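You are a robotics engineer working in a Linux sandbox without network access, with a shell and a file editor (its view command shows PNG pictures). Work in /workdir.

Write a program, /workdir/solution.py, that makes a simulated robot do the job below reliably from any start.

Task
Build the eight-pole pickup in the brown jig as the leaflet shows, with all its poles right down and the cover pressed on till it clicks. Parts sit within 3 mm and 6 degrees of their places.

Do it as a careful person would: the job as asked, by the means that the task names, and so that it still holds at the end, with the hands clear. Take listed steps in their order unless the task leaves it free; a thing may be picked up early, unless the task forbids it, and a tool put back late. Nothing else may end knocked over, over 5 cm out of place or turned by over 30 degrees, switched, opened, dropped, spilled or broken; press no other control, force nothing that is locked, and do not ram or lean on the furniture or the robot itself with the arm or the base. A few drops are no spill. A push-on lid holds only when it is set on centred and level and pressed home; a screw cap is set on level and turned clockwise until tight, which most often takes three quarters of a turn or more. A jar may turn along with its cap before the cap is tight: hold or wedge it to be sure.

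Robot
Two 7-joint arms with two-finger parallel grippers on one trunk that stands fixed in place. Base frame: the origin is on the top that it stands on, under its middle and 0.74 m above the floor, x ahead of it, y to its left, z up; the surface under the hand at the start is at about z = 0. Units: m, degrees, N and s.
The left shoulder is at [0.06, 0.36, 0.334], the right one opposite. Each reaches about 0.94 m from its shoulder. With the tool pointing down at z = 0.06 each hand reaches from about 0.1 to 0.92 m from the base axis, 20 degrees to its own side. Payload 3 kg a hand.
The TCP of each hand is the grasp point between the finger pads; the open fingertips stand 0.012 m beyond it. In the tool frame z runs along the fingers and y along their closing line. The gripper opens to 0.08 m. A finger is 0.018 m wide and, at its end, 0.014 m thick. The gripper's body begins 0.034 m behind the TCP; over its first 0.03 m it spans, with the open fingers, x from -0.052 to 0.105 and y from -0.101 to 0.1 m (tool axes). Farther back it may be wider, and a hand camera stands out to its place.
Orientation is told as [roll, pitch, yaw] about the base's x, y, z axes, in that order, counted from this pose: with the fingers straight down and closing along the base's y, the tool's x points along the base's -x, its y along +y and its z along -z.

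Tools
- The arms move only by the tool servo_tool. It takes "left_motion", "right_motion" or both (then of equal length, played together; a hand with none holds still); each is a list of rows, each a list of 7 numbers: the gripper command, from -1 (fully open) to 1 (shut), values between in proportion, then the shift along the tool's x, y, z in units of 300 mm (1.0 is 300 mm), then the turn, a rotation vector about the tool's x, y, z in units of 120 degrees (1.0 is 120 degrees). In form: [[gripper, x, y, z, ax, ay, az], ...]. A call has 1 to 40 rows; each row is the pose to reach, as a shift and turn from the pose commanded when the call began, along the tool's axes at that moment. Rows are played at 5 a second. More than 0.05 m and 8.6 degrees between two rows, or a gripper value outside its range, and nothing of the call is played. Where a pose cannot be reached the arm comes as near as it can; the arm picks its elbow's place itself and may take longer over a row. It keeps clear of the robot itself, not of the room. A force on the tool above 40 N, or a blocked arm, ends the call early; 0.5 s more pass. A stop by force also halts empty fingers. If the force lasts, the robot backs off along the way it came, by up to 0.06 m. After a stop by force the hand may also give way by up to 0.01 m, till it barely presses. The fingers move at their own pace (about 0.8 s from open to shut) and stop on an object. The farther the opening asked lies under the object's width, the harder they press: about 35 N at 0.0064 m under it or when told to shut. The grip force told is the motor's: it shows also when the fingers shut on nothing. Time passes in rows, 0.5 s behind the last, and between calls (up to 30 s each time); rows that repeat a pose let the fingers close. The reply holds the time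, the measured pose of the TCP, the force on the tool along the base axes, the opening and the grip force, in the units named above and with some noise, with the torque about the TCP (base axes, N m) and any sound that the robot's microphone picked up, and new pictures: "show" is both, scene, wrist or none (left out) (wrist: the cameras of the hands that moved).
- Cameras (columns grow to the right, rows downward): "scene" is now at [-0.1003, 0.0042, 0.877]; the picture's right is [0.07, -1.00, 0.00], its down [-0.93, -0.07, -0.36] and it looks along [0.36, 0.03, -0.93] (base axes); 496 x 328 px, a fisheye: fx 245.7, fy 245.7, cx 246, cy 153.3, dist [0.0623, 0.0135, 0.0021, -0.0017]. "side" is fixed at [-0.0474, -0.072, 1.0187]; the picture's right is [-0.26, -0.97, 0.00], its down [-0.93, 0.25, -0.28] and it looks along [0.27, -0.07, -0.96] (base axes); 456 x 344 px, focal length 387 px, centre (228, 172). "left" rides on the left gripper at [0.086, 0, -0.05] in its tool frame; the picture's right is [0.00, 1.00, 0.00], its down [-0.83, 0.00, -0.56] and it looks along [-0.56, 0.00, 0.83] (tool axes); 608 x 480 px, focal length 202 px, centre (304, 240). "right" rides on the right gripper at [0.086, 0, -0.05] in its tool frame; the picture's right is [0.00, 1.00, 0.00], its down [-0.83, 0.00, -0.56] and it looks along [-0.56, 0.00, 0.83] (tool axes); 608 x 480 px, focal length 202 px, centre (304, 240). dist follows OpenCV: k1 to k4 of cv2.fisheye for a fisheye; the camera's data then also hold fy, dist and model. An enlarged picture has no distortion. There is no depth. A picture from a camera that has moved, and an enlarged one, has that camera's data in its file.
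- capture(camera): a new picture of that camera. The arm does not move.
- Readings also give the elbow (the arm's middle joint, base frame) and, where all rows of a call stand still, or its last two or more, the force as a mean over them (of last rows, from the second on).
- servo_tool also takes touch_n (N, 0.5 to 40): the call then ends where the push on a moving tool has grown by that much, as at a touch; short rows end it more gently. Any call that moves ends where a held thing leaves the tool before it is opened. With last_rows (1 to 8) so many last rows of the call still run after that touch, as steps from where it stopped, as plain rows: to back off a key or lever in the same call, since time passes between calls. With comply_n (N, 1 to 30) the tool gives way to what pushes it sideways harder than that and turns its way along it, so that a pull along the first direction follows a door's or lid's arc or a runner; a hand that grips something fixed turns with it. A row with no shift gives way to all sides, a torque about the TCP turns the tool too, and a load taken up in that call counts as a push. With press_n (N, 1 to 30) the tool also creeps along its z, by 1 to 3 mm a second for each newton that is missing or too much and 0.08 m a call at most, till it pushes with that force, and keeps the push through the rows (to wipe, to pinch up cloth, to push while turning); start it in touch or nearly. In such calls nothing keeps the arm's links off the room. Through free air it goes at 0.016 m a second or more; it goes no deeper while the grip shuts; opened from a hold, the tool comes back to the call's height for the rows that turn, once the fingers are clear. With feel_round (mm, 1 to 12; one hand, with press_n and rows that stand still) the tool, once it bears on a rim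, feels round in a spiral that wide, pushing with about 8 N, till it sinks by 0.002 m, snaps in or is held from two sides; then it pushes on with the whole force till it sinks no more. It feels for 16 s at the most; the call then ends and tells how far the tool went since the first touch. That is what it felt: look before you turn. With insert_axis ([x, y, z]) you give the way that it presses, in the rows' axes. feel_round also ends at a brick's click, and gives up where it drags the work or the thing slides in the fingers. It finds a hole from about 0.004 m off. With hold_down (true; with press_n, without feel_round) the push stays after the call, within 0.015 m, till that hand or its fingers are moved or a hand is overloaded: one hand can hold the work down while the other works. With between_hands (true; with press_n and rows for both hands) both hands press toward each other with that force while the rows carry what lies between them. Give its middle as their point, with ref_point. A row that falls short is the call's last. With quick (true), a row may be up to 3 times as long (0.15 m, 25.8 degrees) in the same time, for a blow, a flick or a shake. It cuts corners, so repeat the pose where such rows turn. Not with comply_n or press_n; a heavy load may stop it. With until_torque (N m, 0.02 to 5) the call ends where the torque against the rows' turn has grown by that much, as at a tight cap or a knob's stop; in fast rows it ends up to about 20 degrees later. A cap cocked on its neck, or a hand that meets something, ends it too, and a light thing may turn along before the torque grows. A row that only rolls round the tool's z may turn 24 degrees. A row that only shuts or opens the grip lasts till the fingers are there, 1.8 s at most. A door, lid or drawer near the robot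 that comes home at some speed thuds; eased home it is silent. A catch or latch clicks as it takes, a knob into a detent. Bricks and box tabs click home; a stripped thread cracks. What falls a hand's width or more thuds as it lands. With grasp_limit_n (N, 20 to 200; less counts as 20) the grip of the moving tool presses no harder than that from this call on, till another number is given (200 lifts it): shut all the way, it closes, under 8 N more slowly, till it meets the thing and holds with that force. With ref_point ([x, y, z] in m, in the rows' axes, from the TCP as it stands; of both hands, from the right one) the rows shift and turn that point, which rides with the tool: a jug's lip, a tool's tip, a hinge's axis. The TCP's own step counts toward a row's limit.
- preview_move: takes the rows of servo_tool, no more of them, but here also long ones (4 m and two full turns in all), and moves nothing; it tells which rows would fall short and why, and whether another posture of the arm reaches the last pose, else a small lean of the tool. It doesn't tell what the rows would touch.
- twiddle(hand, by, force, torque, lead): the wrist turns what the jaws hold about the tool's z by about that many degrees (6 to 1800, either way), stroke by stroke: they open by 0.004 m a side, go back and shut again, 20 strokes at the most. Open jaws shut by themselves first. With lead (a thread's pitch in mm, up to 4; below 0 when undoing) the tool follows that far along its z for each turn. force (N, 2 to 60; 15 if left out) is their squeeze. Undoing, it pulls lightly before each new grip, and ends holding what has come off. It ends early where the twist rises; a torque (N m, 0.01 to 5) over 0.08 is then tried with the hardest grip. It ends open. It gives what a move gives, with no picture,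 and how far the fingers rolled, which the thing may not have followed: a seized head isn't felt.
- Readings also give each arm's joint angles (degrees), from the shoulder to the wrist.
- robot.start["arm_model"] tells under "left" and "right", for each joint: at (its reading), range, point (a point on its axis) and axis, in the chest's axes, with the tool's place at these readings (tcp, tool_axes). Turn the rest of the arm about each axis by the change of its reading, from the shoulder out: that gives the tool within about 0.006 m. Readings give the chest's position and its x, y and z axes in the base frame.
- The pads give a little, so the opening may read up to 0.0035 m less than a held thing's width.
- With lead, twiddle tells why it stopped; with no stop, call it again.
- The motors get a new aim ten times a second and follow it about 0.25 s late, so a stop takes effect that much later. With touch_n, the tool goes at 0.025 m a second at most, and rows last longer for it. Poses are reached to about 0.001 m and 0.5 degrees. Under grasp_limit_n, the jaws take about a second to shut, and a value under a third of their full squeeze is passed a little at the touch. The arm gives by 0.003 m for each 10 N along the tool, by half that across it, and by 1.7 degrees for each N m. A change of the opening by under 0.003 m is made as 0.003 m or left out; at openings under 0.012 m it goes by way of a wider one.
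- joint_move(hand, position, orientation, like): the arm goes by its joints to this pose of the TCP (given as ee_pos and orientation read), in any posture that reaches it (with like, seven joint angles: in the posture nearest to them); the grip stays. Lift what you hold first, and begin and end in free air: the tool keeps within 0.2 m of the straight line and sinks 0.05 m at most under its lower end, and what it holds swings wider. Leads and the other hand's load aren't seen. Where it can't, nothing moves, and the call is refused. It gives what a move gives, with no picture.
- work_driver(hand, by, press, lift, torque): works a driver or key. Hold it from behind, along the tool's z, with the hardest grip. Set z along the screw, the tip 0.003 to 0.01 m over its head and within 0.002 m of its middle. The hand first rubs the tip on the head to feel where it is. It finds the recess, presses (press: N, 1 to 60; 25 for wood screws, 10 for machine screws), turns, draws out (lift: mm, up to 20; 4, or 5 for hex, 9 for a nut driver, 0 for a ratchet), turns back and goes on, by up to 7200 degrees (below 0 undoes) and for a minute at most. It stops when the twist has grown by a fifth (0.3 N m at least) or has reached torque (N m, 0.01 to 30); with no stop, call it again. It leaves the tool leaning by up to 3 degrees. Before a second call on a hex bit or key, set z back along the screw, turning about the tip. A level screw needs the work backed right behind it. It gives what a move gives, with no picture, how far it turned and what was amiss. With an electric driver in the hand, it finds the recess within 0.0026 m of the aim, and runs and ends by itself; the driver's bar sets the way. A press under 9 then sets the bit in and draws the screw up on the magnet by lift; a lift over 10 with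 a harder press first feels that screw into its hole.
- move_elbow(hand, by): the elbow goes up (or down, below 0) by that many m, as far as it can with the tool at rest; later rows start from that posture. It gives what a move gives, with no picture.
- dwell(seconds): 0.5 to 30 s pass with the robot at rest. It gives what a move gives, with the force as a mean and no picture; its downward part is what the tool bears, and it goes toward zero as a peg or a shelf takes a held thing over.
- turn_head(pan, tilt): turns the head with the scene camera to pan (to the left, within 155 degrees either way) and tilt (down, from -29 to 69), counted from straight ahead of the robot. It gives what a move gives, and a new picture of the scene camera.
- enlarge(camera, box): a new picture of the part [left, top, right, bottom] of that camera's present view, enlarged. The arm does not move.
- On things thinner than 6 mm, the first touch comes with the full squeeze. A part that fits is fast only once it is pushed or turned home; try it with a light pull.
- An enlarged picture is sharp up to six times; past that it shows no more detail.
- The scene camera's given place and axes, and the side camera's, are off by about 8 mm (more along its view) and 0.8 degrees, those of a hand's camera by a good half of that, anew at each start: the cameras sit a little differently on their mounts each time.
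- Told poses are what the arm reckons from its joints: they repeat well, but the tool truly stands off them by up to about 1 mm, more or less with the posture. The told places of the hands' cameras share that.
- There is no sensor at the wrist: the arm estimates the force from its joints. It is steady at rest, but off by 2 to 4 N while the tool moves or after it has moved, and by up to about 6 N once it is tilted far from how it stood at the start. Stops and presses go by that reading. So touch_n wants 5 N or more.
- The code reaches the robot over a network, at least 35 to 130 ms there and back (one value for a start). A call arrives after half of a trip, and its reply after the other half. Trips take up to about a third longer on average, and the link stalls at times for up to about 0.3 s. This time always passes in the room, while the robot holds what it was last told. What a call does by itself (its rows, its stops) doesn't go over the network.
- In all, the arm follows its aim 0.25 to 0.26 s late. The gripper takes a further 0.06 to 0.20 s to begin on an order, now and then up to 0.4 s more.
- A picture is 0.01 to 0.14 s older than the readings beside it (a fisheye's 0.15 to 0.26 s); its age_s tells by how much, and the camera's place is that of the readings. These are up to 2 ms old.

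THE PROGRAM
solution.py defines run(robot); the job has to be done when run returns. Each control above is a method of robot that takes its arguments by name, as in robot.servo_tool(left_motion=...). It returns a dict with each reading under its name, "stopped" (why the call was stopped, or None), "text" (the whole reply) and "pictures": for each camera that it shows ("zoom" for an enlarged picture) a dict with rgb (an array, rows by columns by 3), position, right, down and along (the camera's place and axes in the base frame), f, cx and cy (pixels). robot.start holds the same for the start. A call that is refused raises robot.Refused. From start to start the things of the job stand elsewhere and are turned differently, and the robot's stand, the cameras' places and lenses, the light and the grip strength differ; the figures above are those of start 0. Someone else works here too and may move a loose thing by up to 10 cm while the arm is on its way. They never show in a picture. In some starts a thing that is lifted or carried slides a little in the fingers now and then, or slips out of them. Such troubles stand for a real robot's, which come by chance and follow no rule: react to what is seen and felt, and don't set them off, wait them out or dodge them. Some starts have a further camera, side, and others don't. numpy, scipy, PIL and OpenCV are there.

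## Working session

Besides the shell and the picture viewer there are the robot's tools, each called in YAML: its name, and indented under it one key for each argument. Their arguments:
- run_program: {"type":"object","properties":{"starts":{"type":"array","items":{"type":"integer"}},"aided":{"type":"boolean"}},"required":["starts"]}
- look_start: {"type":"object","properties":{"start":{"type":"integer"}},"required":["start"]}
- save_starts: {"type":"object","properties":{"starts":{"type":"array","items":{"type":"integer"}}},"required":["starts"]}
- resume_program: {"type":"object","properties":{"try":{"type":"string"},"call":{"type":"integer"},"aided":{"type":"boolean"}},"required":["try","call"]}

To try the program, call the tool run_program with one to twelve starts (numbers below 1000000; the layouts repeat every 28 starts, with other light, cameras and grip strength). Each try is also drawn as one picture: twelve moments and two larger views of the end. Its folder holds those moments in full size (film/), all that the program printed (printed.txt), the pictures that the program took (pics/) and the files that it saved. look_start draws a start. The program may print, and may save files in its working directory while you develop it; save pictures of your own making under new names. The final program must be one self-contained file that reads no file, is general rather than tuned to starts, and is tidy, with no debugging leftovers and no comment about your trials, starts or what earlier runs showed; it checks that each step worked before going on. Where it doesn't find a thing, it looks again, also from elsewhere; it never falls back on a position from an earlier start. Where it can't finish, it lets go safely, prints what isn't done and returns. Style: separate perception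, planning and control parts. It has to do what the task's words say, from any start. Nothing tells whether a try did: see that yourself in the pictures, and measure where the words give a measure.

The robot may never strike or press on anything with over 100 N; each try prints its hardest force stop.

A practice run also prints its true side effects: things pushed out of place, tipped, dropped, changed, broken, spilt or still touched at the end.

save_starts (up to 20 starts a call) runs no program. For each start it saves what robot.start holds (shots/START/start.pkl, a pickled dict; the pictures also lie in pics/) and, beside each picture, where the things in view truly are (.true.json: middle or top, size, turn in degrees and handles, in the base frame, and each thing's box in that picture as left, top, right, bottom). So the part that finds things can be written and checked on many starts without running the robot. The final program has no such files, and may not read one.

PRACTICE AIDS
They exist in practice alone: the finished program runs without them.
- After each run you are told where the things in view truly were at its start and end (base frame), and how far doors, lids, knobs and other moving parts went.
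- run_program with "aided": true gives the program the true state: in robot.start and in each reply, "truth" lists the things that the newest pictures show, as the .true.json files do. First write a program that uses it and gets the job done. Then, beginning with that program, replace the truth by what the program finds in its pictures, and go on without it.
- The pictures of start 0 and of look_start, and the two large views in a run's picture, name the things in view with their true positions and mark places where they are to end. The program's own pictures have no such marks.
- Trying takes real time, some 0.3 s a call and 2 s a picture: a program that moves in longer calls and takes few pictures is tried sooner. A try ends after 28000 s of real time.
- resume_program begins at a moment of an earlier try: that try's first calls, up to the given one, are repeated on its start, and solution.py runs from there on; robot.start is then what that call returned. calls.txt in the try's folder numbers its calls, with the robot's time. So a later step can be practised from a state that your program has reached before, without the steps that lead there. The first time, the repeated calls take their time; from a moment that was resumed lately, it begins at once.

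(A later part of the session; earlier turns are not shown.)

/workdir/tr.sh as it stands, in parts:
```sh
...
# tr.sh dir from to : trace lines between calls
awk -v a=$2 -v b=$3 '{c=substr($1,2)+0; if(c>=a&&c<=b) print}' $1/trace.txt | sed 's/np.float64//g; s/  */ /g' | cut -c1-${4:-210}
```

```bash
cd /workdir; cp lib.py solution.py; for d in runs/039_*; do echo $d; grep -n "MOVE\|!!" $d/trace.txt | grep -v "pole', 'seat" | sed 's/np.float64//' | cut -c1-170; done
```

```text
runs/039_start0
49:[79] !! STAGED coil [ 160. -314.    6.] 127
60:[132] MOVE baseplate ('left', 'baseplate', 'seat', 1.9, '[ 242. -256.   15.  -50.   10.    0.]', (57.6), '[ 324. -191.   29.  -90.   10.    0.]')
87:[158] MOVE magnet ('left', 'magnet', 'seat', 0.3, '[ 142. -117.   15. -122.   -0.    0.]', (22.8), '[ 325. -195.   35.  -90.   -0.    0.]')
123:[187] MOVE coil ('left', 'coil', 'seat', 0.5, '[ 224.  -44.   19. -178.   -0.    0.]', (33.5), '[ 315. -196.   48.  -90.    0.   -0.]')
154:[213] MOVE coil ('left', 'coil', 'drag', 22.5, '[ 180. -340.   27. -173.  -34.    0.]', 0.0, '[ 252. -382.   27. -173.  -34.    0.]')
163:[223] MOVE coil ('left', 'coil', 'seat', 3.0, '[ 239. -364.   20.  -53.   10.    0.]', (33.5), '[ 338. -206.   49.  -90.   10.   -0.]')
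392:[410] !! Setback: the pole does not sit right.
461:[513] !! Setback: the pole does not sit right.
472:[569] MOVE pole ('left', 'pole', 'relay', 1.3, '[ 338. -167.   49.  -45.   20.   -0.]', (20.5), '[ 240. -195.   33.  -60.   20.    0.]')
589:[666] MOVE cover ('left', 'cover', 'seat', 0.5, '[340. -66.  16. 174.  -0.   0.]', (62.4), '[ 327. -199.   38.  -90.   -0.    0.]')
627:[700] !! The pickup is built.
runs/039_start10
51:[82] !! STAGED coil [ 160. -312.    6.] 115
62:[138] MOVE baseplate ('left', 'baseplate', 'seat', 0.4, '[189. -87.  14. -95.  -0.   0.]', (57.6), '[ 325. -195.   28.  -90.   -0.    0.]')
85:[158] MOVE magnet ('left', 'magnet', 'seat', 0.5, '[ 252. -306.   15.  175.   -0.    0.]', (22.8), '[ 325. -195.   35.  -90.   -0.    0.]')
109:[177] MOVE coil ('left', 'coil', 'drag', 0.0, '[ 431. -106.   24.    3.   -0.    0.]', 36.0, '[ 419. -113.   24.  -47.   -0.    0.]')
118:[185] MOVE coil ('left', 'coil', 'seat', 1.6, '[ 406. -127.   19. -133.   -0.    0.]', (33.5), '[ 313. -215.   48.  -90.   -0.   -0.]')
146:[208] MOVE coil ('left', 'coil', 'drag', 20.3, '[ 175. -340.   27. -170.  -34.    0.]', 0.0, '[ 219. -315.   27. -170.  -34.    0.]')
148:[209] MOVE coil ('left', 'coil', 'drag', 25.6, '[ 148. -281.   27. -125.  -34.    0.]', 0.0, '[ 173. -238.   27. -125.  -34.    0.]')
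150:[210] MOVE coil ('left', 'coil', 'drag', 20.6, '[ 148. -281.   27. -140.  -34.    0.]', 0.0, '[ 148. -197.   27. -140.  -34.    0.]')
152:[211] MOVE coil ('left', 'coil', 'drag', 27.1, '[ 151. -279.   27.   40.   51.    0.]', 0.0, '[ 151. -195.   27.   40.   51.    0.]')
154:[212] MOVE coil ('left', 'coil', 'drag', 32.2, '[ 150. -278.   27.   55.   51.    0.]', 0.0, '[ 183. -220.   27.   55.   51.    0.]')
156:[213] MOVE coil ('left', 'coil', 'drag', 29.3, '[ 152. -280.   27.   25.   51.    0.]', 0.0, '[ 152. -196.   27.   25.   51.    0.]')
158:[214] MOVE coil ('left', 'coil', 'drag', 34.5, '[ 149. -276.   26.   70.   56.    0.]', 0.0, '[ 180. -258.   26.   70.   56.    0.]')
160:[216] MOVE coil ('right', 'coil', 'drag', 31.0, '[ 151. -279.   27.   40.   51.    0.]', 0.0, '[ 151. -195.   27.   40.   51.    0.]')
165:[221] MOVE coil ('right', 'coil', 'drag', 31.9, '[ 149. -276.   26.   70.   56.    0.]', 0.0, '[ 180. -258.   26.   70.   56.    0.]')
167:[222] MOVE coil ('right', 'coil', 'drag', 31.2, '[ 152. -280.   27.   25.   51.    0.]', 0.0, '[ 152. -196.   27.   25.   51.    0.]')
169:[223] MOVE coil ('right', 'coil', 'drag', 23.6, '[ 158. -291.   26.   40.   56.    0.]', 0.0, '[ 158. -225.   26.   40.   56.    0.]')
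178:[232] MOVE coil ('left', 'coil', 'drag', 9.3, '[ 160. -252.   26. -156.  -22.    0.]', 36.0, '[ 174. -252.   26.  179.  -22.    0.]')
192:[248] MOVE coil ('left', 'coil', 'seat', 3.0, '[ 174. -233.   20.  -88.  -10.    0.]', (33.5), '[ 337. -175.   49.  -90.  -10.   -0.]')
404:[429] MOVE pole ('left', 'pole', 'relay', 4.7, '[409. -53.  14.  10.   0.   0.]', (35.0), '[266. -55.  14.  -0.  -0.   0.]')
415:[439] !! Setback: the pole is not where it was.
449:[515] MOVE cover ('left', 'cover', 'seat', 0.5, '[351. -66.  16.  -1.  -0.   0.]', (62.4), '[ 325. -195.   38.  -90.    0.   -0.]')
482:[544] !! The pickup is built.
runs/039_start18
45:[80] !! staging: the magnet has not followed the fingers
58:[138] MOVE baseplate ('left', 'baseplate', 'seat', 0.4, '[ 231.  -81.   13. -103.   -0.    0.]', (57.6), '[ 325. -195.   28.  -90.   -0.    0.]')
83:[160] MOVE magnet ('left', 'magnet', 'drag', 12.1, '[ 153. -261.   20. -132.  -22.    0.]', 22.0, '[ 164. -253.   20. -157.  -22.    0.]')
95:[172] !! Setback: the left arm finds no way to [ 153. -261.   20.].
96:[172] MOVE magnet ('left', 'magnet', 'drag', 11.6, '[ 155. -258.   20. -152.  -22.    0.]', 22.0, '[ 167. -251.   20. -177.  -22.    0.]')
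98:[173] MOVE magnet ('left', 'magnet', 'drag', 19.3, '[ 160. -256.   21.   28.   42.    0.]', 22.0, '[ 173. -251.   21.    3.   42.    0.]')
100:[174] MOVE magnet ('left', 'magnet', 'drag', 20.8, '[ 156. -257.   21.   48.   42.    0.]', 22.0, '[ 169. -251.   21.   23.   42.    0.]')
102:[175] MOVE magnet ('right', 'magnet', 'drag', 27.6, '[ 155. -258.   20. -152.  -22.    0.]', 22.0, '[ 167. -251.   20. -177.  -22.    0.]')
107:[180] MOVE magnet ('right', 'magnet', 'drag', 28.3, '[ 153. -261.   20. -132.  -22.    0.]', 22.0, '[ 164. -253.   20. -157.  -22.    0.]')
109:[181] MOVE magnet ('right', 'magnet', 'drag', 24.9, '[ 160. -256.   21.   28.   42.    0.]', 22.0, '[ 173. -251.   21.    3.   42.    0.]')
111:[182] MOVE magnet ('right', 'magnet', 'drag', 25.8, '[ 156. -257.   21.   48.   42.    0.]', 22.0, '[ 169. -251.   21.   23.   42.    0.]')
113:[183] MOVE magnet ('left', 'magnet', 'drag', 28.8, '[ 157. -258.   21.    8.   42.    0.]', 22.0, '[ 177. -247.   21.  -17.   42.    0.]')
121:[194] !! Setback: the left arm finds no way to [ 157. -258.   21.].
122:[194] MOVE magnet ('right', 'magnet', 'drag', 41.9, '[ 157. -258.   21.    8.   42.    0.]', 22.0, '[ 177. -247.   21.  -17.   42.    0.]')
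127:[199] MOVE magnet ('left', 'magnet', 'drag', 26.5, '[ 151. -259.   20. -172.  -22.    0.]', 22.0, '[ 183. -239.   20.  163.  -22.    0.]')
131:[202] MOVE magnet ('right', 'magnet', 'drag', 38.7, '[ 151. -259.   20. -172.  -22.    0.]', 22.0, '[ 183. -239.   20.  163.  -22.    0.]')
135:[205] MOVE magnet ('left', 'magnet', 'drag', 12.1, '[ 154. -260.   21. -132.  -28.    0.]', 22.0, '[ 154. -210.   21. -132.  -28.    0.]')
146:[217] MOVE magnet ('left', 'magnet', 'seat', 2.8, '[ 148. -195.   18.  118.   20.   -0.]', (22.8), '[ 325. -210.   37.  -90.   20.    0.]')
178:[244] MOVE coil ('left', 'coil', 'seat', 0.4, '[ 253. -255.   20.  -45.   10.    0.]', (33.5), '[ 314. -194.   49.  -90.   10.    0.]')
204:[267] MOVE coil ('left', 'coil', 'drag', 0.0, '[414. -61.  24.   6.  -0.   0.]', 36.0, '[393. -49.  24.   6.  -0.   0.]')
213:[275] MOVE coil ('left', 'coil', 'seat', 0.3, '[394. -50.  19. -84.  -0.  -0.]', (33.5), '[ 337. -194.   48.  -90.   -0.    0.]')
218:[279] !! Setback: the coil has to be taken in another way.
219:[279] MOVE coil ('left', 'coil', 'seat', 0.5, '[393. -40.  19. -84.   0.  -0.]', (33.5), '[ 337. -184.   48.  -90.   -0.    0.]')
434:[455] MOVE cover ('left', 'cover', 'drag', 0.0, '[333. -90.  28. -86.   0.  -0.]', 40.0, '[321. -70.  28. -86.   0.  -0.]')
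442:[462] MOVE cover ('left', 'cover', 'seat', 0.5, '[324. -73.  16.   5.   0.   0.]', (62.4), '[ 326. -195.   37.  -90.    0.   -0.]')
468:[484] !! The pickup is built.
runs/039_start4
57:[84] !! staging: the left arm finds no way to [ 260. -333.   19.]
68:[137] MOVE baseplate ('left', 'baseplate', 'seat', 0.4, '[242. -59.  14. -90.  -0.   0.]', (57.6), '[ 325. -196.   28.  -90.   -0.    0.]')
90:[156] MOVE magnet ('left', 'magnet', 'relay', 9.3, '[ 125. -224.   17. -142.  -10.    0.]', (22.8), '[ 156. -178.   17. -135.  -10.   -0.]')
106:[173] MOVE magnet ('left', 'magnet', 'seat', 0.2, '[ 140. -195.   15. -135.    0.   -0.]', (22.8), '[ 325. -195.   35.  -90.   -0.    0.]')
144:[206] MOVE coil ('left', 'coil', 'seat', 1.0, '[ 240. -356.   20.  -45.   10.    0.]', (33.5), '[ 314. -196.   49.  -90.   10.    0.]')
168:[227] MOVE coil ('left', 'coil', 'drag', 2.5, '[ 447. -131.   24.  -17.   -0.    0.]', 36.0, '[ 426. -143.   24.   33.   -0.    0.]')
176:[234] MOVE coil ('left', 'coil', 'seat', 1.5, '[ 413. -129.   19.  -49.   -0.    0.]', (33.5), '[ 338. -176.   48.  -90.   -0.    0.]')
394:[409] MOVE cover ('left', 'cover', 'seat', 0.3, '[357. -64.  16. -65.  -0.   0.]', (62.4), '[ 326. -196.   38.  -90.   -0.    0.]')
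418:[430] !! The pickup is built.
runs/039_start6
53:[81] !! STAGED magnet [ 155. -279.    3.] 119
67:[140] MOVE baseplate ('left', 'baseplate', 'seat', 0.6, '[158. -86.  14.   6.  -0.   0.]', (57.6), '[ 324. -195.   28.  -90.   -0.    0.]')
91:[161] MOVE magnet ('left', 'pole', 'relay', 0.2, '[ 226. -222.   27.  -90.   -0.    0.]', (20.5), '[ 240. -155.   27.  -90.   -0.    0.]')
107:[176] MOVE magnet ('left', 'magnet', 'drag', 31.7, '[ 153. -281.   21. -132.  -28.    0.]', 22.0, '[ 213. -248.   21.  -57.  -28.    0.]')
109:[177] MOVE magnet ('left', 'magnet', 'drag', 16.5, '[ 144. -258.   21. -122.  -29.    0.]', 0.0, '[ 186. -185.   21. -122.  -29.    0.]')
120:[189] MOVE magnet ('left', 'magnet', 'seat', 3.3, '[ 183. -204.   18.  118.   20.   -0.]', (22.8), '[ 325. -211.   37.  -90.   20.    0.]')
128:[198] !! Setback: the magnet is not where it was.
143:[258] MOVE magnet ('left', 'magnet', 'seat', 1.7, '[ 192. -198.   17.  -62.  -10.    0.]', (22.8), '[ 325. -187.   36.  -90.  -10.    0.]')
167:[279] MOVE coil ('left', 'coil', 'seat', 0.6, '[ 273. -325.   20.  -19.   10.    0.]', (33.5), '[ 313. -195.   49.  -90.   10.   -0.]')
198:[305] MOVE coil ('left', 'coil', 'drag', 4.9, '[452. -83.  26.   1. -22.   0.]', 36.0, '[ 433. -117.   26.  -49.  -22.    0.]')
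207:[313] MOVE coil ('left', 'coil', 'seat', 0.6, '[ 433. -112.   19.   34.    0.    0.]', (33.5), '[ 337. -195.   47.  -90.   -0.   -0.]')
431:[497] MOVE cover ('left', 'cover', 'seat', 0.4, '[352. -75.  16.  -4.  -0.   0.]', (62.4), '[ 325. -195.   37.  -90.    0.   -0.]')
458:[521] !! The pickup is built.
runs/039_start8
20:[50] !! staging: the coil is not where it was
31:[106] MOVE baseplate ('left', 'baseplate', 'seat', 0.4, '[ 111. -164.   14. -118.   -0.    0.]', (57.6), '[ 324. -196.   28.  -90.   -0.    0.]')
53:[127] MOVE magnet ('left', 'magnet', 'seat', 6.4, '[ 149. -246.   18. -107.  -27.    0.]', (22.8), '[ 325. -172.   38.  -90.  -27.    0.]')
119:[184] !! Setback: the magnet does not sit right.
130:[240] MOVE magnet ('left', 'magnet', 'relay', 0.7, '[ 325. -219.   37.  -89.    5.    2.]', (22.8), '[ 214. -181.   17. -135.   10.    0.]')
146:[255] MOVE magnet ('left', 'magnet', 'seat', 0.2, '[ 220. -176.   15. -135.    0.    0.]', (22.8), '[ 326. -196.   35.  -90.   -0.   -0.]')
180:[282] MOVE coil ('left', 'coil', 'seat', 0.4, '[ 216. -274.   19. -136.   -0.    0.]', (33.5), '[ 314. -196.   48.  -90.   -0.   -0.]')
205:[304] MOVE coil ('right', 'coil', 'seat', 4.4, '[ 416. -380.   20.   24.   10.    0.]', (33.5), '[ 337. -195.   49.   90.   10.    0.]')
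381:[447] !! Setback: the pole has to be taken in another way.
447:[503] MOVE cover ('left', 'cover', 'seat', 0.4, '[335. -61.  16.  -4.  -0.   0.]', (62.4), '[ 325. -195.   38.  -90.   -0.   -0.]')
473:[526] !! The pickup is built.
```

```bash
cd /workdir; sed -n 318,362p runs/039_start0/trace.txt | sed 's/np.float64//; s/stopped in row.*//' | cut -c1-170; echo ...; grep -n "SITS\|SURVEY" runs/039_start0/trace.txt | sed -n 10,30p | cut -c1-250
```

```text
[351]    l follow t=426 [ 314.  -223.3   75.7  -90.1    0.     0.2] err [ 0.49  0.29 -0.13] F [-1.9 -0.3 -0.1] w 8.3    
[351]    arrived q [ 46.  38.  22. 107. -22.  39. -10.] planned [ 69.  38.  -2. 107.   2.  35. -25.] clear [84.]
[352]   sighting jig sup 0.64 n 430 moved [-0.09  0.42 -0.16  0.   -0.   -0.02] f 380
[353]   sighting coil sup 0.75 n 95 moved [-0.02  0.42 -0.25 -0.    0.    0.35] f 856
[353]   fit pole sup 0.80 n 51 moved [-0.09  0.03  0.1   0.1   0.41  0.  ] f 856
[354]    l follow t=428 [ 314.1 -223.2   63.6  -89.6    0.     0.1] err [0.42 0.12 0.5 ] F [-0.6  0.6  1.4] w 8.3    
[355]    l follow t=429 [ 313.9 -223.6   62.9  -89.7   -0.1   -0.4] err [ 0.22 -0.28 -0.2 ] F [-0.3 -0.6  1.1] w 8.3    
[356]    l follow t=430 [ 313.9 -223.6   63.2  -89.6   -0.1   -0.3] err [ 0.22 -0.28  0.1 ] F [-1.3 -0.3  0.4] w 8.3    
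[357]    l follow t=432 [ 314.2 -224.    47.1  -89.6   -0.1   -0.3] err [ 0.52 -0.68  0.3 ] F [-2.1  2.6  0.3] w 8.3 {'touch_n': 6.0}   
[357] ENTER pole True lift 4.0 off [ 0.52 -0.68  4.3 ]
[358]    l follow t=434 [ 314.2 -224.    47.   -89.6   -0.1   -0.3] err [ 0.47 -0.61  0.17] F [-1.9  2.3  0.6] w 16.3    
[359]    l follow t=435 [ 313.9 -223.9   65.1  -89.7   -0.1   -0.4] err [ 0.11 -0.51 -0.01] F [-1.2  0.2 -1.2] w 16.3    
[360]   sighting jig sup 0.66 n 404 moved [-0.04 -0.05 -0.22  0.    0.   -0.06] f 353
[361]   sighting coil sup 0.54 n 97 moved [ 0.68 -0.23  0.18 -0.   -0.    0.18] f 1211
[361]   seated_fit pole sup 0.93 n 46 moved [ 0.49  0.55  0.   -0.   -0.    0.  ] f 1211
[361] SITS pole True rel [ 0.49  0.55 -0.  ]
[361] MOVE pole ('left', 'pole', 'seat', 0.4, '[ 280. -369.   27.  -90.   -0.    0.]', (20.5), '[ 337. -170.   55.  -75.    0.    0.]')
[365]    l follow t=440 [ 280.  -369.4   60.5  -89.7   -0.     0. ] err [-0.4  -0.12 -0.21] F [-1.5 -0.4  0.7] w 20.5    
[365]    arrived q [ 60.  61.  20.  66. -21.  56.  -7.] planned [ 73.  63.  -0.  64.   0.  52. -17.] clear [20.]
[366]   sighting pole sup 0.78 n 79 moved [-0.83  1.14  0.26 -0.    0.    0.  ] f 1212
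[367]    l follow t=442 [ 282.  -368.5   40.1  -90.2   -0.1    0. ] err [0.45 0.17 0.6 ] F [-1.6  2.   2.2] w 20.5    
[368]    l follow t=443 [ 282.  -368.4   27.3  -90.2   -0.1    0. ] err [0.45 0.27 0.3 ] F [-1.1  0.7  1.4] w 20.5 {'touch_n': 8.0}   
[369]    l follow t=445 [ 282.  -368.4   27.3  -90.2   -0.1    0. ] err [0.41 0.24 0.27] F [-0.8  0.7  1.6] w 8.3    
[370]   fit pole sup 0.73 n 51 moved [-0.84  0.09  0.94  0.19  0.09  0.  ] f 1212
[371]    l follow t=447 [ 281.6 -368.5   76.9  -90.2   -0.1    0. ] err [0.01 0.14 0.38] F [-2.4  0.4 -2.4] w 8.3    
[373]    l follow t=449 [ 337.6 -170.2   76.6  -74.7    0.1    0.2] err [ 0.17 -0.01  0.07] F [-3.   0.5 -1.5] w 8.3    
[373]    arrived q [ 44.  33.  19. 116. -18.  34.  -0.] planned [ 64.  34.  -1. 116.   1.  31. -13.] clear [127.]
[374]   sighting jig sup 0.69 n 380 moved [-0.41 -0.   -0.15  0.    0.    0.07] f 499
[375]   sighting coil sup 0.16 n 115 moved [-1.01 -0.37 -0.19  0.    0.   -0.17] f 833
[375]   fit pole sup 0.73 n 51 moved [-0.64  0.04  0.57  0.07  0.47  0.  ] f 833
[376]    l follow t=451 [ 337.3 -170.5   63.6  -74.4   -0.1   -0.1] err [-0.03 -0.24 -0.21] F [-1.7  1.3  0.8] w 8.3    
[377]    l follow t=452 [ 337.6 -170.7   61.1  -74.4   -0.1   -0.1] err [ 0.27 -0.44  8.09] F [-2.5  0.7  0.2] w 8.3 {'touch_n': 6.0} NO 
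[378]    l follow t=453 [ 337.6 -170.6   61.1  -74.4   -0.1   -0.1] err [ 0.27 -0.34  8.09] F [-2.7  0.5  0.1] w 8.3 {'touch_n': 6.0} NO 
[379]    l follow t=460 [ 339.5 -166.2   46.3  -74.5    0.1   -0.2] err [  1.9   4.4 -14.8] F [-1.6  0.7  2. ] w 8.3 {'press_n': 10.0, 'feel_round': 3} NO 
[379] ENTER pole True lift 9.5 off [2.17 4.06 2.79]
[380]    l follow t=462 [ 339.7 -166.1   46.4  -74.4    0.1   -0.2] err [0.2 0.1 0.1] F [-0.5  0.9  1.1] w 16.3    
[381]    l follow t=463 [ 339.7 -166.8   63.4  -74.4    0.1   -0.2] err [ 0.14 -0.62 -0.22] F [-1.7  2.2 -2. ] w 16.3    
[382]   sighting jig sup 0.65 n 413 moved [-0.24 -0.12 -0.36  0.   -0.    0.02] f 483
[383]   sighting coil sup 0.25 n 108 moved [-1.12  0.63 -0.28  0.    0.    0.63] f 1181
[383]   seated_fit pole sup 0.31 n 46 moved [-3.94  0.99 -0.   -0.   -0.    0.  ] f 1181
[383] SITS pole False rel [0. 0. 0.]
[385]    l follow t=468 [ 336.7 -170.5   70.6    0.4    0.2   -0.1] err [-0.71 -0.17 -0.12] F [-0.9  0.3 -1. ] w 24.3    
[385]    arrived q [ 58.  32.   4. 116.  -4.  32.  65.] planned [ 62.  34.   0. 116.  -0.  30.  63.] clear [138.]
[386]    l follow t=470 [ 336.8 -170.5   70.5    0.4    0.2   -0.1] err [-0.25 -0.09 -0.16] F [-1.   0.6 -1. ] w 0.0    
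[387]    l follow t=472 [ 337.7 -170.4   52.3    0.4    0.2    0. ] err [ 0.29 -0.08  2.09] F [-2.1  0.7  0.8] w 0.0 {'touch_n': 6.0} NO 
...
236:[284] SITS coil True rel [ 0.04 -0.3  -0.  ]
260:[303] SITS pole True rel [ 0.12 -0.17 -0.  ]
284:[322] SITS pole True rel [-0.24 -0.2   0.  ]
308:[341] SITS pole True rel [ 0.18  0.36 -0.  ]
333:[361] SITS pole True rel [ 0.49  0.55 -0.  ]
358:[383] SITS pole False rel [0. 0. 0.]
369:[392] SITS pole False rel [0. 0. 0.]
380:[401] SITS pole False rel [0. 0. 0.]
391:[410] SITS pole False rel [0. 0. 0.]
402:[466] SURVEY True (325.99,-194.87,0.00) yaw 90.06 tilt [-0.01 -0.  ] [('cover', 340.0, -66.0, 8.0, 0.63), ('pole', 342.0, -415.0, 12.0, 0.61), ('pole', 455.0, -104.0, 12.0, 0.59), ('pole', 436.0, -35.0, 12.0, 0.56), ('pole', 338.0, -167.0, 28.0, 
427:[486] SITS pole False rel [0. 0. 0.]
438:[495] SITS pole False rel [0. 0. 0.]
449:[504] SITS pole False rel [0. 0. 0.]
460:[513] SITS pole False rel [0. 0. 0.]
471:[569] SURVEY True (325.59,-195.06,0.00) yaw 90.04 tilt [-0.01  0.01] [('cover', 340.0, -66.0, 8.0, 0.6), ('pole', 455.0, -104.0, 12.0, 0.67), ('pole', 341.0, -415.0, 12.0, 0.65), ('pole', 338.0, -186.0, 28.0, 0.78), ('pole', 338.0, -167.0, 28.0, 
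494:[589] SITS pole False rel [-1.52 -0.44 -0.  ]
505:[598] SITS pole True rel [-0.38 -0.35  0.  ]
531:[619] SITS pole True rel [ 0.2  -0.06  0.  ]
558:[641] SITS pole True rel [ 0.54 -0.31  0.  ]
588:[666] SITS pole True rel [-0.05 -0.05  0.  ]
```

```bash
cd /workdir; sed -n 53,92p runs/039_start8/trace.txt | sed 's/np.float64//; s/stopped in row.*//' | cut -c1-170
```

```text
[127] MOVE magnet ('left', 'magnet', 'seat', 6.4, '[ 149. -246.   18. -107.  -27.    0.]', (22.8), '[ 325. -172.   38.  -90.  -27.    0.]')
[130]    l jump t=150 [ 149. -246.  146. -107.  -27.   -0.] True q [ 53.  24.  29. 129.  17.   6. -46.] dq 1 w 53.7 
[131]    l jump t=151 [ 149. -246.   55. -107.  -27.   -0.] True q [ 56.  38.  26. 126.  13.  -4. -47.] dq 3 w 53.7 
[133]    l follow t=152 [ 149.3 -245.6   54.9 -107.1  -27.    -0.1] err [-0.01  0.22 -0.43] F [1.  0.4 1.8] w 22.5    
[133]    arrived q [ 56.  38.  26. 126.  13.  -4. -47.] planned [ 56.  44.  24. 124.   9.  -8. -45.] clear [6.]
[134]   sighting magnet sup 0.75 n 126 moved [ 0.81 -0.32 -1.21  0.   -0.   -0.19] f 1212
[135]    l follow t=154 [ 149.7 -244.4   24.5 -107.6  -27.    -0.1] err [ 0.08 -0.35  0.17] F [ 1.1 -1.5  0.7] w 22.5    
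[136]    l follow t=155 [ 149.4 -244.2   18.1 -107.6  -26.9   -0.2] err [-0.22 -0.15  0.02] F [0.3 0.2 0. ] w 22.5 {'touch_n': 8.0}   
[137]    l follow t=158 [ 149.5 -244.2   18.1 -107.6  -27.    -0.2] err [-0.1  -0.14  0.02] F [0.4 0.2 0. ] w 10.8    
[138]   fit magnet sup 0.41 n 65 moved [-1.79 -0.02 -1.32  0.01 -0.28 -0.05] f 1211
[139]    l follow t=159 [ 150.7 -243.9   58.8 -107.4  -26.9    0. ] err [ 1.09  0.17 -0.46] F [ 2.6 -0.4  1.7] w 10.8    
[140]    l jump t=161 [ 325. -171.   59.  -90.  -27.   -0.] True q [ 33.  37.  29. 130.   5.  -6. -42.] dq 1 w 10.8 
[142]    l follow t=162 [ 324.7 -171.8   58.9  -90.4  -27.1   -0.1] err [-0.24 -0.01 -0.36] F [0.  0.9 0.3] w 10.8    
[142]    arrived q [ 33.  37.  28. 130.   5.  -6. -42.] planned [ 35.  40.  26. 129.   3.  -8. -41.] clear [88.]
[143]   sighting jig sup 0.52 n 421 moved [-0.98 -0.29 -0.69  0.    0.    0.03] f 412
[144]   sighting baseplate sup 0.71 n 313 moved [ 1.83 -0.05 -0.34 -0.    0.01  0.15] f 930
[144]   fit magnet sup 0.48 n 47 moved [-0.9  -0.09  0.68  0.03 -5.48 -0.01] f 930
[145]    l follow t=164 [ 325.5 -186.2   41.6  -90.1  -21.3    0.1] err [ 0.35 -0.14  0.53] F [0.3 0.1 0.9] w 10.8    
[146]    l follow t=165 [ 325.4 -186.2   41.5  -90.1  -21.4    0.1] err [ 0.25 -0.14  0.43] F [-0.1 -0.1  2. ] w 10.8    
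[147]    l follow t=166 [ 325.  -185.6   36.3  -90.1  -21.2    0. ] err [-0.15  0.46  2.93] F [-0.2  0.5  1.8] w 10.8 {'touch_n': 6.0} NO 
[147] ENTER magnet True lift 3.5 off [-0.15  0.46  2.43]
[148]    l follow t=168 [ 325.  -185.7   36.3  -90.1  -21.2    0. ] err [ 0.  -0.1  0. ] F [ 0.8 -0.1  0.4] w 18.6    
[149]    l follow t=170 [ 325.2 -185.4   54.9  -90.1  -21.2    0.1] err [ 0.2   0.2  -0.08] F [-0.5 -1.2  2.1] w 18.6    
[150]   sighting jig sup 0.51 n 443 moved [-1.53  0.17 -0.57  0.    0.01  0.13] f 359
[151]   sighting baseplate sup 0.68 n 303 moved [ 0.72  0.07 -0.16 -0.01  0.   -0.04] f 1040
[151]   seated_fit magnet sup 0.66 n 139 moved [ 1.48  0.33 -0.19  5.13 -2.66  0.16] f 1040
[151] SITS magnet False rel [0.96 0.34 0.  ]
[152]    l jump t=172 [ 326. -190.   67. -114.  -14.    6.] True q [ 51.  33.  12. 122.   6.  12. -59.] dq 1 w 18.6 
[153]    l jump t=175 [ 325. -195.  143.  180.    0.    0.] True q [  65.   26.   -0.  113.    0.   41. -116.] dq 3 w 18.6 
[154]    l jump t=176 [ 325. -196.   53.  180.   -0.    0.] True q [  64.   36.    1.  112.   -1.   32. -115.] dq 3 w 18.6 
[156]    l follow t=177 [ 325.3 -195.5   52.7  179.8   -0.     0.1] err [ 0.33 -0.2  -0.01] F [-1.5 -1.   2.4] w 26.7    
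[156]    arrived q [  64.   36.    1.  112.   -1.   32. -115.] planned [  66.   38.   -2.  111.    2.   31. -117.] clear [135.]
[157]    l follow t=179 [ 325.3 -195.5   52.6  179.8   -0.     0.1] err [ 0.33 -0.2  -0.11] F [-1.5 -1.1  2.5] w 21.6    
[158]    l follow t=181 [ 325.1 -195.7   37.8  179.8   -0.     0.1] err [ 0.13 -0.4   5.6 ] F [-0.9 -1.4  0.6] w 21.6 {'touch_n': 6.0} NO 
[159]    l follow t=182 [ 325.1 -195.8   37.8  179.8   -0.     0.1] err [ 0.13 -0.5   5.6 ] F [-0.2  0.3  0.5] w 21.6 {'touch_n': 6.0} NO 
[160]    l follow t=186 [ 325.7 -196.1   37.8  179.9    0.1    0.4] err [ 0.6 -0.3 -0. ] F [-2.4  0.1  6.2] w 21.6 {'press_n': 6.0}   
[161]    l follow t=187 [ 325.  -195.6   49.7  179.8   -0.     0.1] err [-0.7   0.4  -2.99] F [-0.7 -1.   1.7] w 21.6    
[162]    l follow t=189 [ 325.  -195.6   49.7  179.8   -0.     0.1] err [-0.  0.  0.] F [-0.7 -1.   1.7] w 26.7    
[163]   sighting jig sup 0.57 n 452 moved [-1.06 -0.46  0.06 -0.   -0.   -0.05] f 356
[164]   sighting baseplate sup 0.64 n 287 moved [-0.55 -0.02 -0.72 -0.01 -0.    0.  ] f 719
```

```bash
cd /workdir; ls; wc -l src/*.py lib.py solution.py; cmp lib.py solution.py && echo same
```

```text
b.py
b2.py
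ba.py
benches
c.py
c2.py
dev.py
dims.py
dims2.py
drops.pkl
ds.py
e1.py
ed.py
explib.py
final_034.py
he_b.pkl
lay.py
lib.py
mk.sh
off.py
oldlib.py
pairs.pkl
pics
pv.pkl
pvf.pkl
py
q1.py
q2.py
q3.py
q4.py
q5.py
q6.py
q7.py
q8.py
q9.py
runs
shots
show.py
slides.pkl
solution.py
src
src_034
src_bak31
start0
sv.py
t_180.py
t_180b.py
t_all.py
t_b.py
t_c2.py
t_cache.py
t_cal.py
t_cap.py
t_cl.py
t_cl2.py
t_cl3.py
t_cl4.py
t_d.py
t_dz.py
t_dz2.py
t_dz3.py
t_f.py
t_face.py
t_ik.py
t_ln.py
t_ln2.py
t_ly.py
t_mc.py
t_mem.py
t_mv.py
t_n.py
t_n2.py
t_pl.py
t_pl2.py
t_pole.py
t_pv.py
t_pv2.py
t_slide.py
t_slide2.py
t_slide3.py
t_slide4.py
t_st.py
t_st2.py
t_sv.py
t_sv2.py
t_sv3.py
t_sv4.py
t_tr.py
t_tr2.py
t_tr3.py
t_tr4.py
t_v.py
t_vis.py
t_why.py
tr.sh
v
x1.py
x2.py
x3.py
x4.py
x5.py
x6.py
x_reach.py
x_stage.py
x_trunk.py
xutil.py
   235 src/10_geometry.py
   201 src/20_parts.py
   164 src/30_vision.py
   558 src/40_survey.py
    86 src/45_inspection.py
    85 src/50_kinematics.py
   574 src/60_planning.py
   207 src/70_control.py
    92 src/75_pilot.py
   314 src/80_task.py
  2516 lib.py
  2516 solution.py
  7548 total
same
```

```bash
cd /workdir; cat src/80_task.py
```

```text
# =============================================================================
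# The task
# =============================================================================

LOOKOUTS = {"right": ((380, -560, HIGH_UP, 0, 26), (300, -380, HIGH_UP, 0, 18)),
            "left": ((370, -220, HIGH_UP, 0, 26), (250, -40, HIGH_UP, 0, 12))}
LOOKOUT_SHIFTS = ((0, 0, 0, 0, 0), (-40, 55, 0, 0, 0), (-30, -30, 0, 0, 0))
NARROW_SURVEY = [(x, y, 0) for x in (35, 495) for y in (-700, 60)], (3, 2)
BROAD_SURVEY = [(x, y, 0) for x in (-70, 530) for y in (-780, 140)], (4, 3)
COVER_TWISTS = (0.0, 1.1, -1.1, 2.2, -2.2)
MOST_SETBACKS, MOST_MOVES = 30, 200


class Job:
    """Puts the parts in one by one, in the leaflet's order."""

    def __init__(self, robot):
        self.robot, self.bench = robot, Bench()
        self.arms = {hand: Arm(robot, hand) for hand in HANDS}
        self.planner = Planner(self.bench, self.arms)
        self.pilot = Pilot(self.arms, self.planner.reach, self.bench)
        self.grip, self.surveys, self.misfit = None, 0, False

    def build(self):
        """Works till all is done or nothing more helps."""
        must_look, setbacks, moves = True, 0, 0
        while self.bench.left_to_do() and setbacks < MOST_SETBACKS and moves < MOST_MOVES:
            shape, moves = self.bench.left_to_do()[0], moves + 1
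            try:
                if must_look or not any(thing.shape is shape for thing in self.bench.loose):
                    self.survey()
                must_look = False
                self.advance(shape)
            except (Setback, self.robot.Refused) as setback:
                print(f"Setback: {setback}.")
                must_look, setbacks = must_look or type(setback) is not Setback, setbacks + 1

    def survey(self):
        """Looks over the bench with both hands; when it is repeated, more broadly and from other places."""
        shift = LOOKOUT_SHIFTS[self.surveys % len(LOOKOUT_SHIFTS)]
        extent = BROAD_SURVEY if self.surveys else NARROW_SURVEY
        close, wide, self.surveys = [], [], self.surveys + 1
        for hand, stations in LOOKOUTS.items():
            arm = self.pilot.engage(hand)
            self.pilot.rise(arm)
            for station in stations:
                if self.pilot.hop(arm, tool_pose(*np.add(station, shift))) and (arm.calibrated or arm.calibrate()):
                    wide.append(arm.overview())
                    close.append(arm.mosaic(*extent))
        if not close or not self.bench.read_survey(close, wide):
            raise Lost("the jig does not show")

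    def advance(self, shape):
        """Makes one move towards getting a part of this kind into its seat."""
        for seat, thing in itertools.product(self.bench.open_seats(shape), self.bench.loose):
            if seat.holds(thing) and not self.misfit:
                self.bench.loose.remove(thing)
                return self.confirm(seat, nearest_likeness(shape, seat.pose, thing.pose))
        move = self.planner.next_move(shape)
        if move is None:
            self.planner.forget_refusals()
            self.bench.doubted, self.misfit = [], False
            raise Lost(f"no {shape.name} is found where it can be taken")
        arm = self.pilot.engage(move.hand)
        self.planner.hand = move.hand
        if all(self.pilot.can_reach(arm, stance.tool, stance.posture) for stance in (move.start, move.end)):
            self.approach(arm, move)
            return self.drag(arm, move) if move.drags else self.transfer(arm, move)
        return None

    def transfer(self, arm, move):
        """Takes a part and sets it into its seat, or down elsewhere."""
        try:
            self.take(arm, move)
            self.carry(arm, move)
            if not move.seat:
                return self.set_down(arm, move)
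            pose = self.insert(arm, move)
        except (Setback, self.robot.Refused):
            self.empty_hand(arm, move)
            raise
        return self.confirm(move.seat, pose, arm)

    # ------------------------------------------------------------------------- looking closely

    def look_at(self, arm, thing, shift=4.0, turn=3.0, focus=None, view=None, hidden_by=()):
        """Finds a thing again near its last place; False if it is in view and not there."""
        view = view or arm.look_at(bounds_of(thing, shift + 3))
        screens = [*self.bench.screens(thing), *hidden_by]
        looks = Thing(self.bench.looks_of(thing), thing.pose)
        if share_seen(looks, view, screens) < 0.15:
            return True
        fit = sighting(looks, view, screens, shift, turn, focus)
        found = fit.support > (0.2 if thing is self.bench.jig else 0.3)
        if found:
            self.bench.move(thing, fit.pose)
        return found

    def look_at_seat(self, arm, seat, part):
        """Finds the jig and then what the part goes onto; gives the close view of both."""
        mouth = seat.pose[:3, 3] + HANDLING[seat.shape].mouth * UP
        if not self.look_at(arm, self.bench.jig, focus=mouth, hidden_by=[part.hull]):
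            raise Lost("the jig is not where it was")
        view = arm.look_at(np.vstack([bounds_of(part), bounds_of(Thing(seat.shape, seat.pose), 10.0)]))
        mouth = seat.pose[:3, 3] + HANDLING[seat.shape].mouth * UP
        if seat.mate is not self.bench.jig:
            self.look_at(arm, seat.mate, 2.0, 1.5, mouth, view, [part.hull])
        return view

    # ------------------------------------------------------------------------- taking and setting down

    def approach(self, arm, move):
        """Hovers over the part and fits the grasp to what shows from there."""
        thing, start = move.thing, move.start
        self.planner.tried.append(start.tool)
        arm.asked_opening = start.opening
        self.pilot.travel(arm, start.tool, start.posture)
        thing.pose = planned = start.tool @ inverse(move.hold)
        for other in [thing, *self.bench.near_hand(start.tool, start.opening, thing)]:
            if not self.look_at(arm, other, 7.0 if other.has_fallen else 4.0):
                self.bench.doubted.append(other)
                raise Lost(f"the {other.shape.name} is not where it was")
        start.tool = nearest_likeness(thing.shape, thing.pose, planned) @ move.hold
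        if (gap_between(planned @ move.hold, start.tool)[1] > 12
                or Room(self.bench, [thing]).spare(start.tool, start.opening, rise=25.0) < -0.6):
            raise Setback(f"the {thing.shape.name} has to be taken in another way")

    def take(self, arm, move):
        thing, tool = move.thing, move.start.tool
        arm.align(hovering(tool, thing.hull.high[2] + 4), 0.7)
        blocked, width = arm.lower(tool, 8.0) > 1.5, width_in(thing.shape, move.hold)
        if blocked or not min(thing.shape.size[1], width) - 3.5 < arm.grasp() < width + 1.5:
            self.bench.doubted.append(thing)
            raise Lost(f"the fingers do not get hold of the {thing.shape.name}")
        self.bench.loose.remove(thing)
        centred = arm.pose @ inverse(move.hold)
        thing.pose = raised(centred, (tool @ inverse(move.hold))[2, 3] - centred[2, 3])
        self.grip, self.misfit = Grip(thing, arm.pose), False
        for each in self.arms.values():
            each.heard_click = False
        if move.seat:
            self.grip.measure(arm.pose, arm.look_at(bounds_of(thing)), self.bench.screens(thing))

    def carry(self, arm, move):
        self.pilot.lift(arm, self.grip.load)
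        self.pilot.travel(arm, move.end.tool, move.end.posture, self.grip.load)
        self.grip.thing.pose = arm.pose @ self.grip.pose

    def set_down(self, arm, move):
        """Lowers the part till it touches the bench, lets go and checks how it has come to rest."""
        thing = self.grip.thing
        arm.lower(raised(move.end.tool, 4.0))
        arm.lower(raised(move.end.tool, -5.0), stride=1.5)
        self.let_go(arm, max(move.end.opening, arm.opening + 5))
        thing.pose = move.goal
        self.bench.loose.append(thing)
        if not self.look_at(arm, thing, 9.0, 6.0):
            raise Lost(f"the {thing.shape.name} has not stayed where it was set down")

    def let_go(self, arm, opening):
        released = [Thing(self.grip.thing.shape, arm.pose @ self.grip.pose)] if self.grip else []
        self.grip = None
        arm.set_opening(opening)
        self.pilot.lift(arm, over=released)

    def empty_hand(self, arm, move):
        """After a setback: a part that is still held is set down on the open bench."""
        for place in itertools.islice(self.planner.places_for(move, self.grip), 4) if self.grip else ():
            if arm.grasp() < 4:
                break
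            try:
                self.carry(arm, place)
                return self.set_down(arm, place)
            except Setback:
                if not self.grip:
                    raise
        self.release(arm)

    def release(self, arm):
        """Lets go of whatever is still held as low as it can, and backs off upwards.

        Shut fingers open only a little, as they might else wedge in a part that lies under them.
        """
        if self.grip and arm.opening > 4:
            with contextlib.suppress(Lost):
                arm.lower(raised(arm.aim, -lowest_point(arm.aim, self.grip.load)))
        self.let_go(arm, arm.asked_opening or arm.opening + 5)
        arm.follow([raised(arm.aim, 25)])

    def drag(self, arm, move):
        """Draws a part along the bench under the fingertips."""
        thing, goal = move.thing, move.goal
        arm.lower(raised(move.start.tool, -3.0))
        arm.press(8.0, [raised(move.end.tool, arm.aim[2, 3] - move.end.tool[2, 3])])
        self.pilot.lift(arm)
        distance, angle = gap_between(thing.pose, goal)
        start = thing.pose
        for share in (0.8, 0.25):
            thing.pose = blend(start, goal, share)
            if self.look_at(arm, thing, 5 + 0.3 * distance, 5 + 0.3 * angle):
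                return
        raise Lost(f"the {thing.shape.name} has not followed the fingers")

    # ------------------------------------------------------------------------- building

    def insert(self, arm, move):
        """Sets the held part into its seat and lets go; gives the pose that it should have."""
        seat, grip, handling = move.seat, self.grip, HANDLING[move.seat.shape]
        thing, turn = grip.thing, motion(rz=yaw_of(inverse(seat.pose) @ move.goal))
        for twist in COVER_TWISTS if thing.shape is COVER else (0, 0, 0):
            view = self.look_at_seat(arm, seat, thing)
            if not grip.follow_slide(arm.pose, view, self.bench.screens(thing)):
                raise Setback(f"the {thing.shape.name} does not show in the fingers")
            tool = seat.pose @ turn @ motion(rz=twist) @ inverse(grip.pose)
            lift, opening = lowest_release(Room(self.bench), thing.shape, tool)
            if lift is None:
                raise Setback(f"the {thing.shape.name} is held so that it cannot be set in")
            arm.align(raised(tool, handling.mouth + 2.5), 0.3, thing.shape.size[0] / 2)
            entered = self.enter(arm, thing.shape, tool, lift)
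            if entered and thing.shape is COVER:
                self.press_home(arm)
            if self.has_clicked() if thing.shape is COVER else entered:
                break
            self.pilot.lift(arm, grip.load)
            thing.pose = arm.pose @ grip.pose
        else:
            raise Setback(f"the {thing.shape.name} does not go in")
        self.let_go(arm, opening)
        return seat.pose @ turn

    def confirm(self, seat, pose, arm=None):
        """Counts a part as built once it is seen right down, or the cover once it has clicked; else works it in."""
        thing, turn = Thing(seat.shape, pose, mate=seat.mate), inverse(seat.pose) @ pose
        self.misfit = True
        arm = arm or self.hover_over(seat)[0]
        for attempt in range(4):
            thing.pose = seat.pose @ turn
            if self.has_clicked() if thing.shape is COVER else self.sits(arm, seat, thing):
                self.misfit = False
                return self.bench.built.append(thing)
            if attempt < 3:
                arm = self.settle(seat, yaw_of(inverse(seat.pose @ turn) @ thing.pose), 2.0 + attempt)
        raise Lost(f"the {thing.shape.name} does not sit right")

    def hover_over(self, seat):
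        """Goes to where the fingertips can be put on the part in this seat; gives the arm and that stance."""
        presses = self.planner.presses(Thing(seat.shape, seat.pose), Room(self.bench))
        if not presses:
            raise Lost(f"the {seat.shape.name} cannot be reached in its seat")
        _, self.planner.hand, _, stance = presses[0]
        arm = self.pilot.engage(self.planner.hand)
        arm.asked_opening = seat.shape.size[1] + 15
        self.pilot.travel(arm, stance.tool, stance.posture, over=[Thing(seat.shape, raised(seat.pose, 10))])
        return arm, stance

    def settle(self, seat, skew, radius):
        """Presses on a part that lies high, turns it straight and works it round in a small circle."""
        arm, stance = self.hover_over(seat)
        arm.set_opening(stance.opening)
        arm.lower(raised(stance.tool, -2.0))
        straight = seat.pose @ motion(rz=-skew) @ inverse(seat.pose) @ arm.aim
        circle = [shifted(straight, (*point, 0)) for point in radius * ring(1.0, pieces=12)]
        arm.press(6.0, [straight, straight, *circle, circle[0], straight])
        if seat.shape is COVER:
            self.press_home(arm)
        self.pilot.lift(arm, over=[Thing(seat.shape, raised(seat.pose, 4))])
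        arm.set_opening(seat.shape.size[1] + 15)
        return arm

    def enter(self, arm, shape, tool, lift):
        """Lowers the part into its seat, feeling round for it if it comes down on the rim."""
        low_enough = lift + min(2.8 if shape is COVER else 1.5, (HANDLING[shape].mouth - lift) / 2 + 0.4)
        arm.lower(raised(tool, lift if shape is POLE else lift - 4))
        if arm.pose[2, 3] - tool[2, 3] > low_enough:
            arm.press(10.0, feel_round=3)
        return arm.pose[2, 3] - tool[2, 3] <= low_enough

    def press_home(self, arm):
        """Presses harder and harder until the click is heard."""
        for force in (16.0, 16.0, 23.0, 23.0, 30.0, 30.0):
            arm.press_straight(force)
            if self.has_clicked():
                return
        arm.follow([raised(arm.aim, -2.0)], stride=1, rest=3)

    def has_clicked(self):
        return any(arm.heard_click for arm in self.arms.values())

    def sits(self, arm, seat, thing):
        turn = inverse(seat.pose) @ thing.pose
        view = self.look_at_seat(arm, seat, thing)
        thing.pose = seat.pose @ turn
        thing.pose, right_down = seated_pose(thing, view, self.bench.screens(thing))
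        return right_down

    def finish(self):
        """Takes the hands clear and tells what is left undone."""
        left = self.bench.left_to_do()
        print("Not put in: " + ", ".join(shape.name for shape in left) if left else "The pickup is built.")
        if self.grip:
            self.release(self.arms[self.planner.hand])
        for arm in self.arms.values():
            with contextlib.suppress(Setback, self.robot.Refused):
                self.pilot.rise(arm)


def run(robot):
    job = Job(robot)
    try:
        job.build()
    finally:
        job.finish()
```

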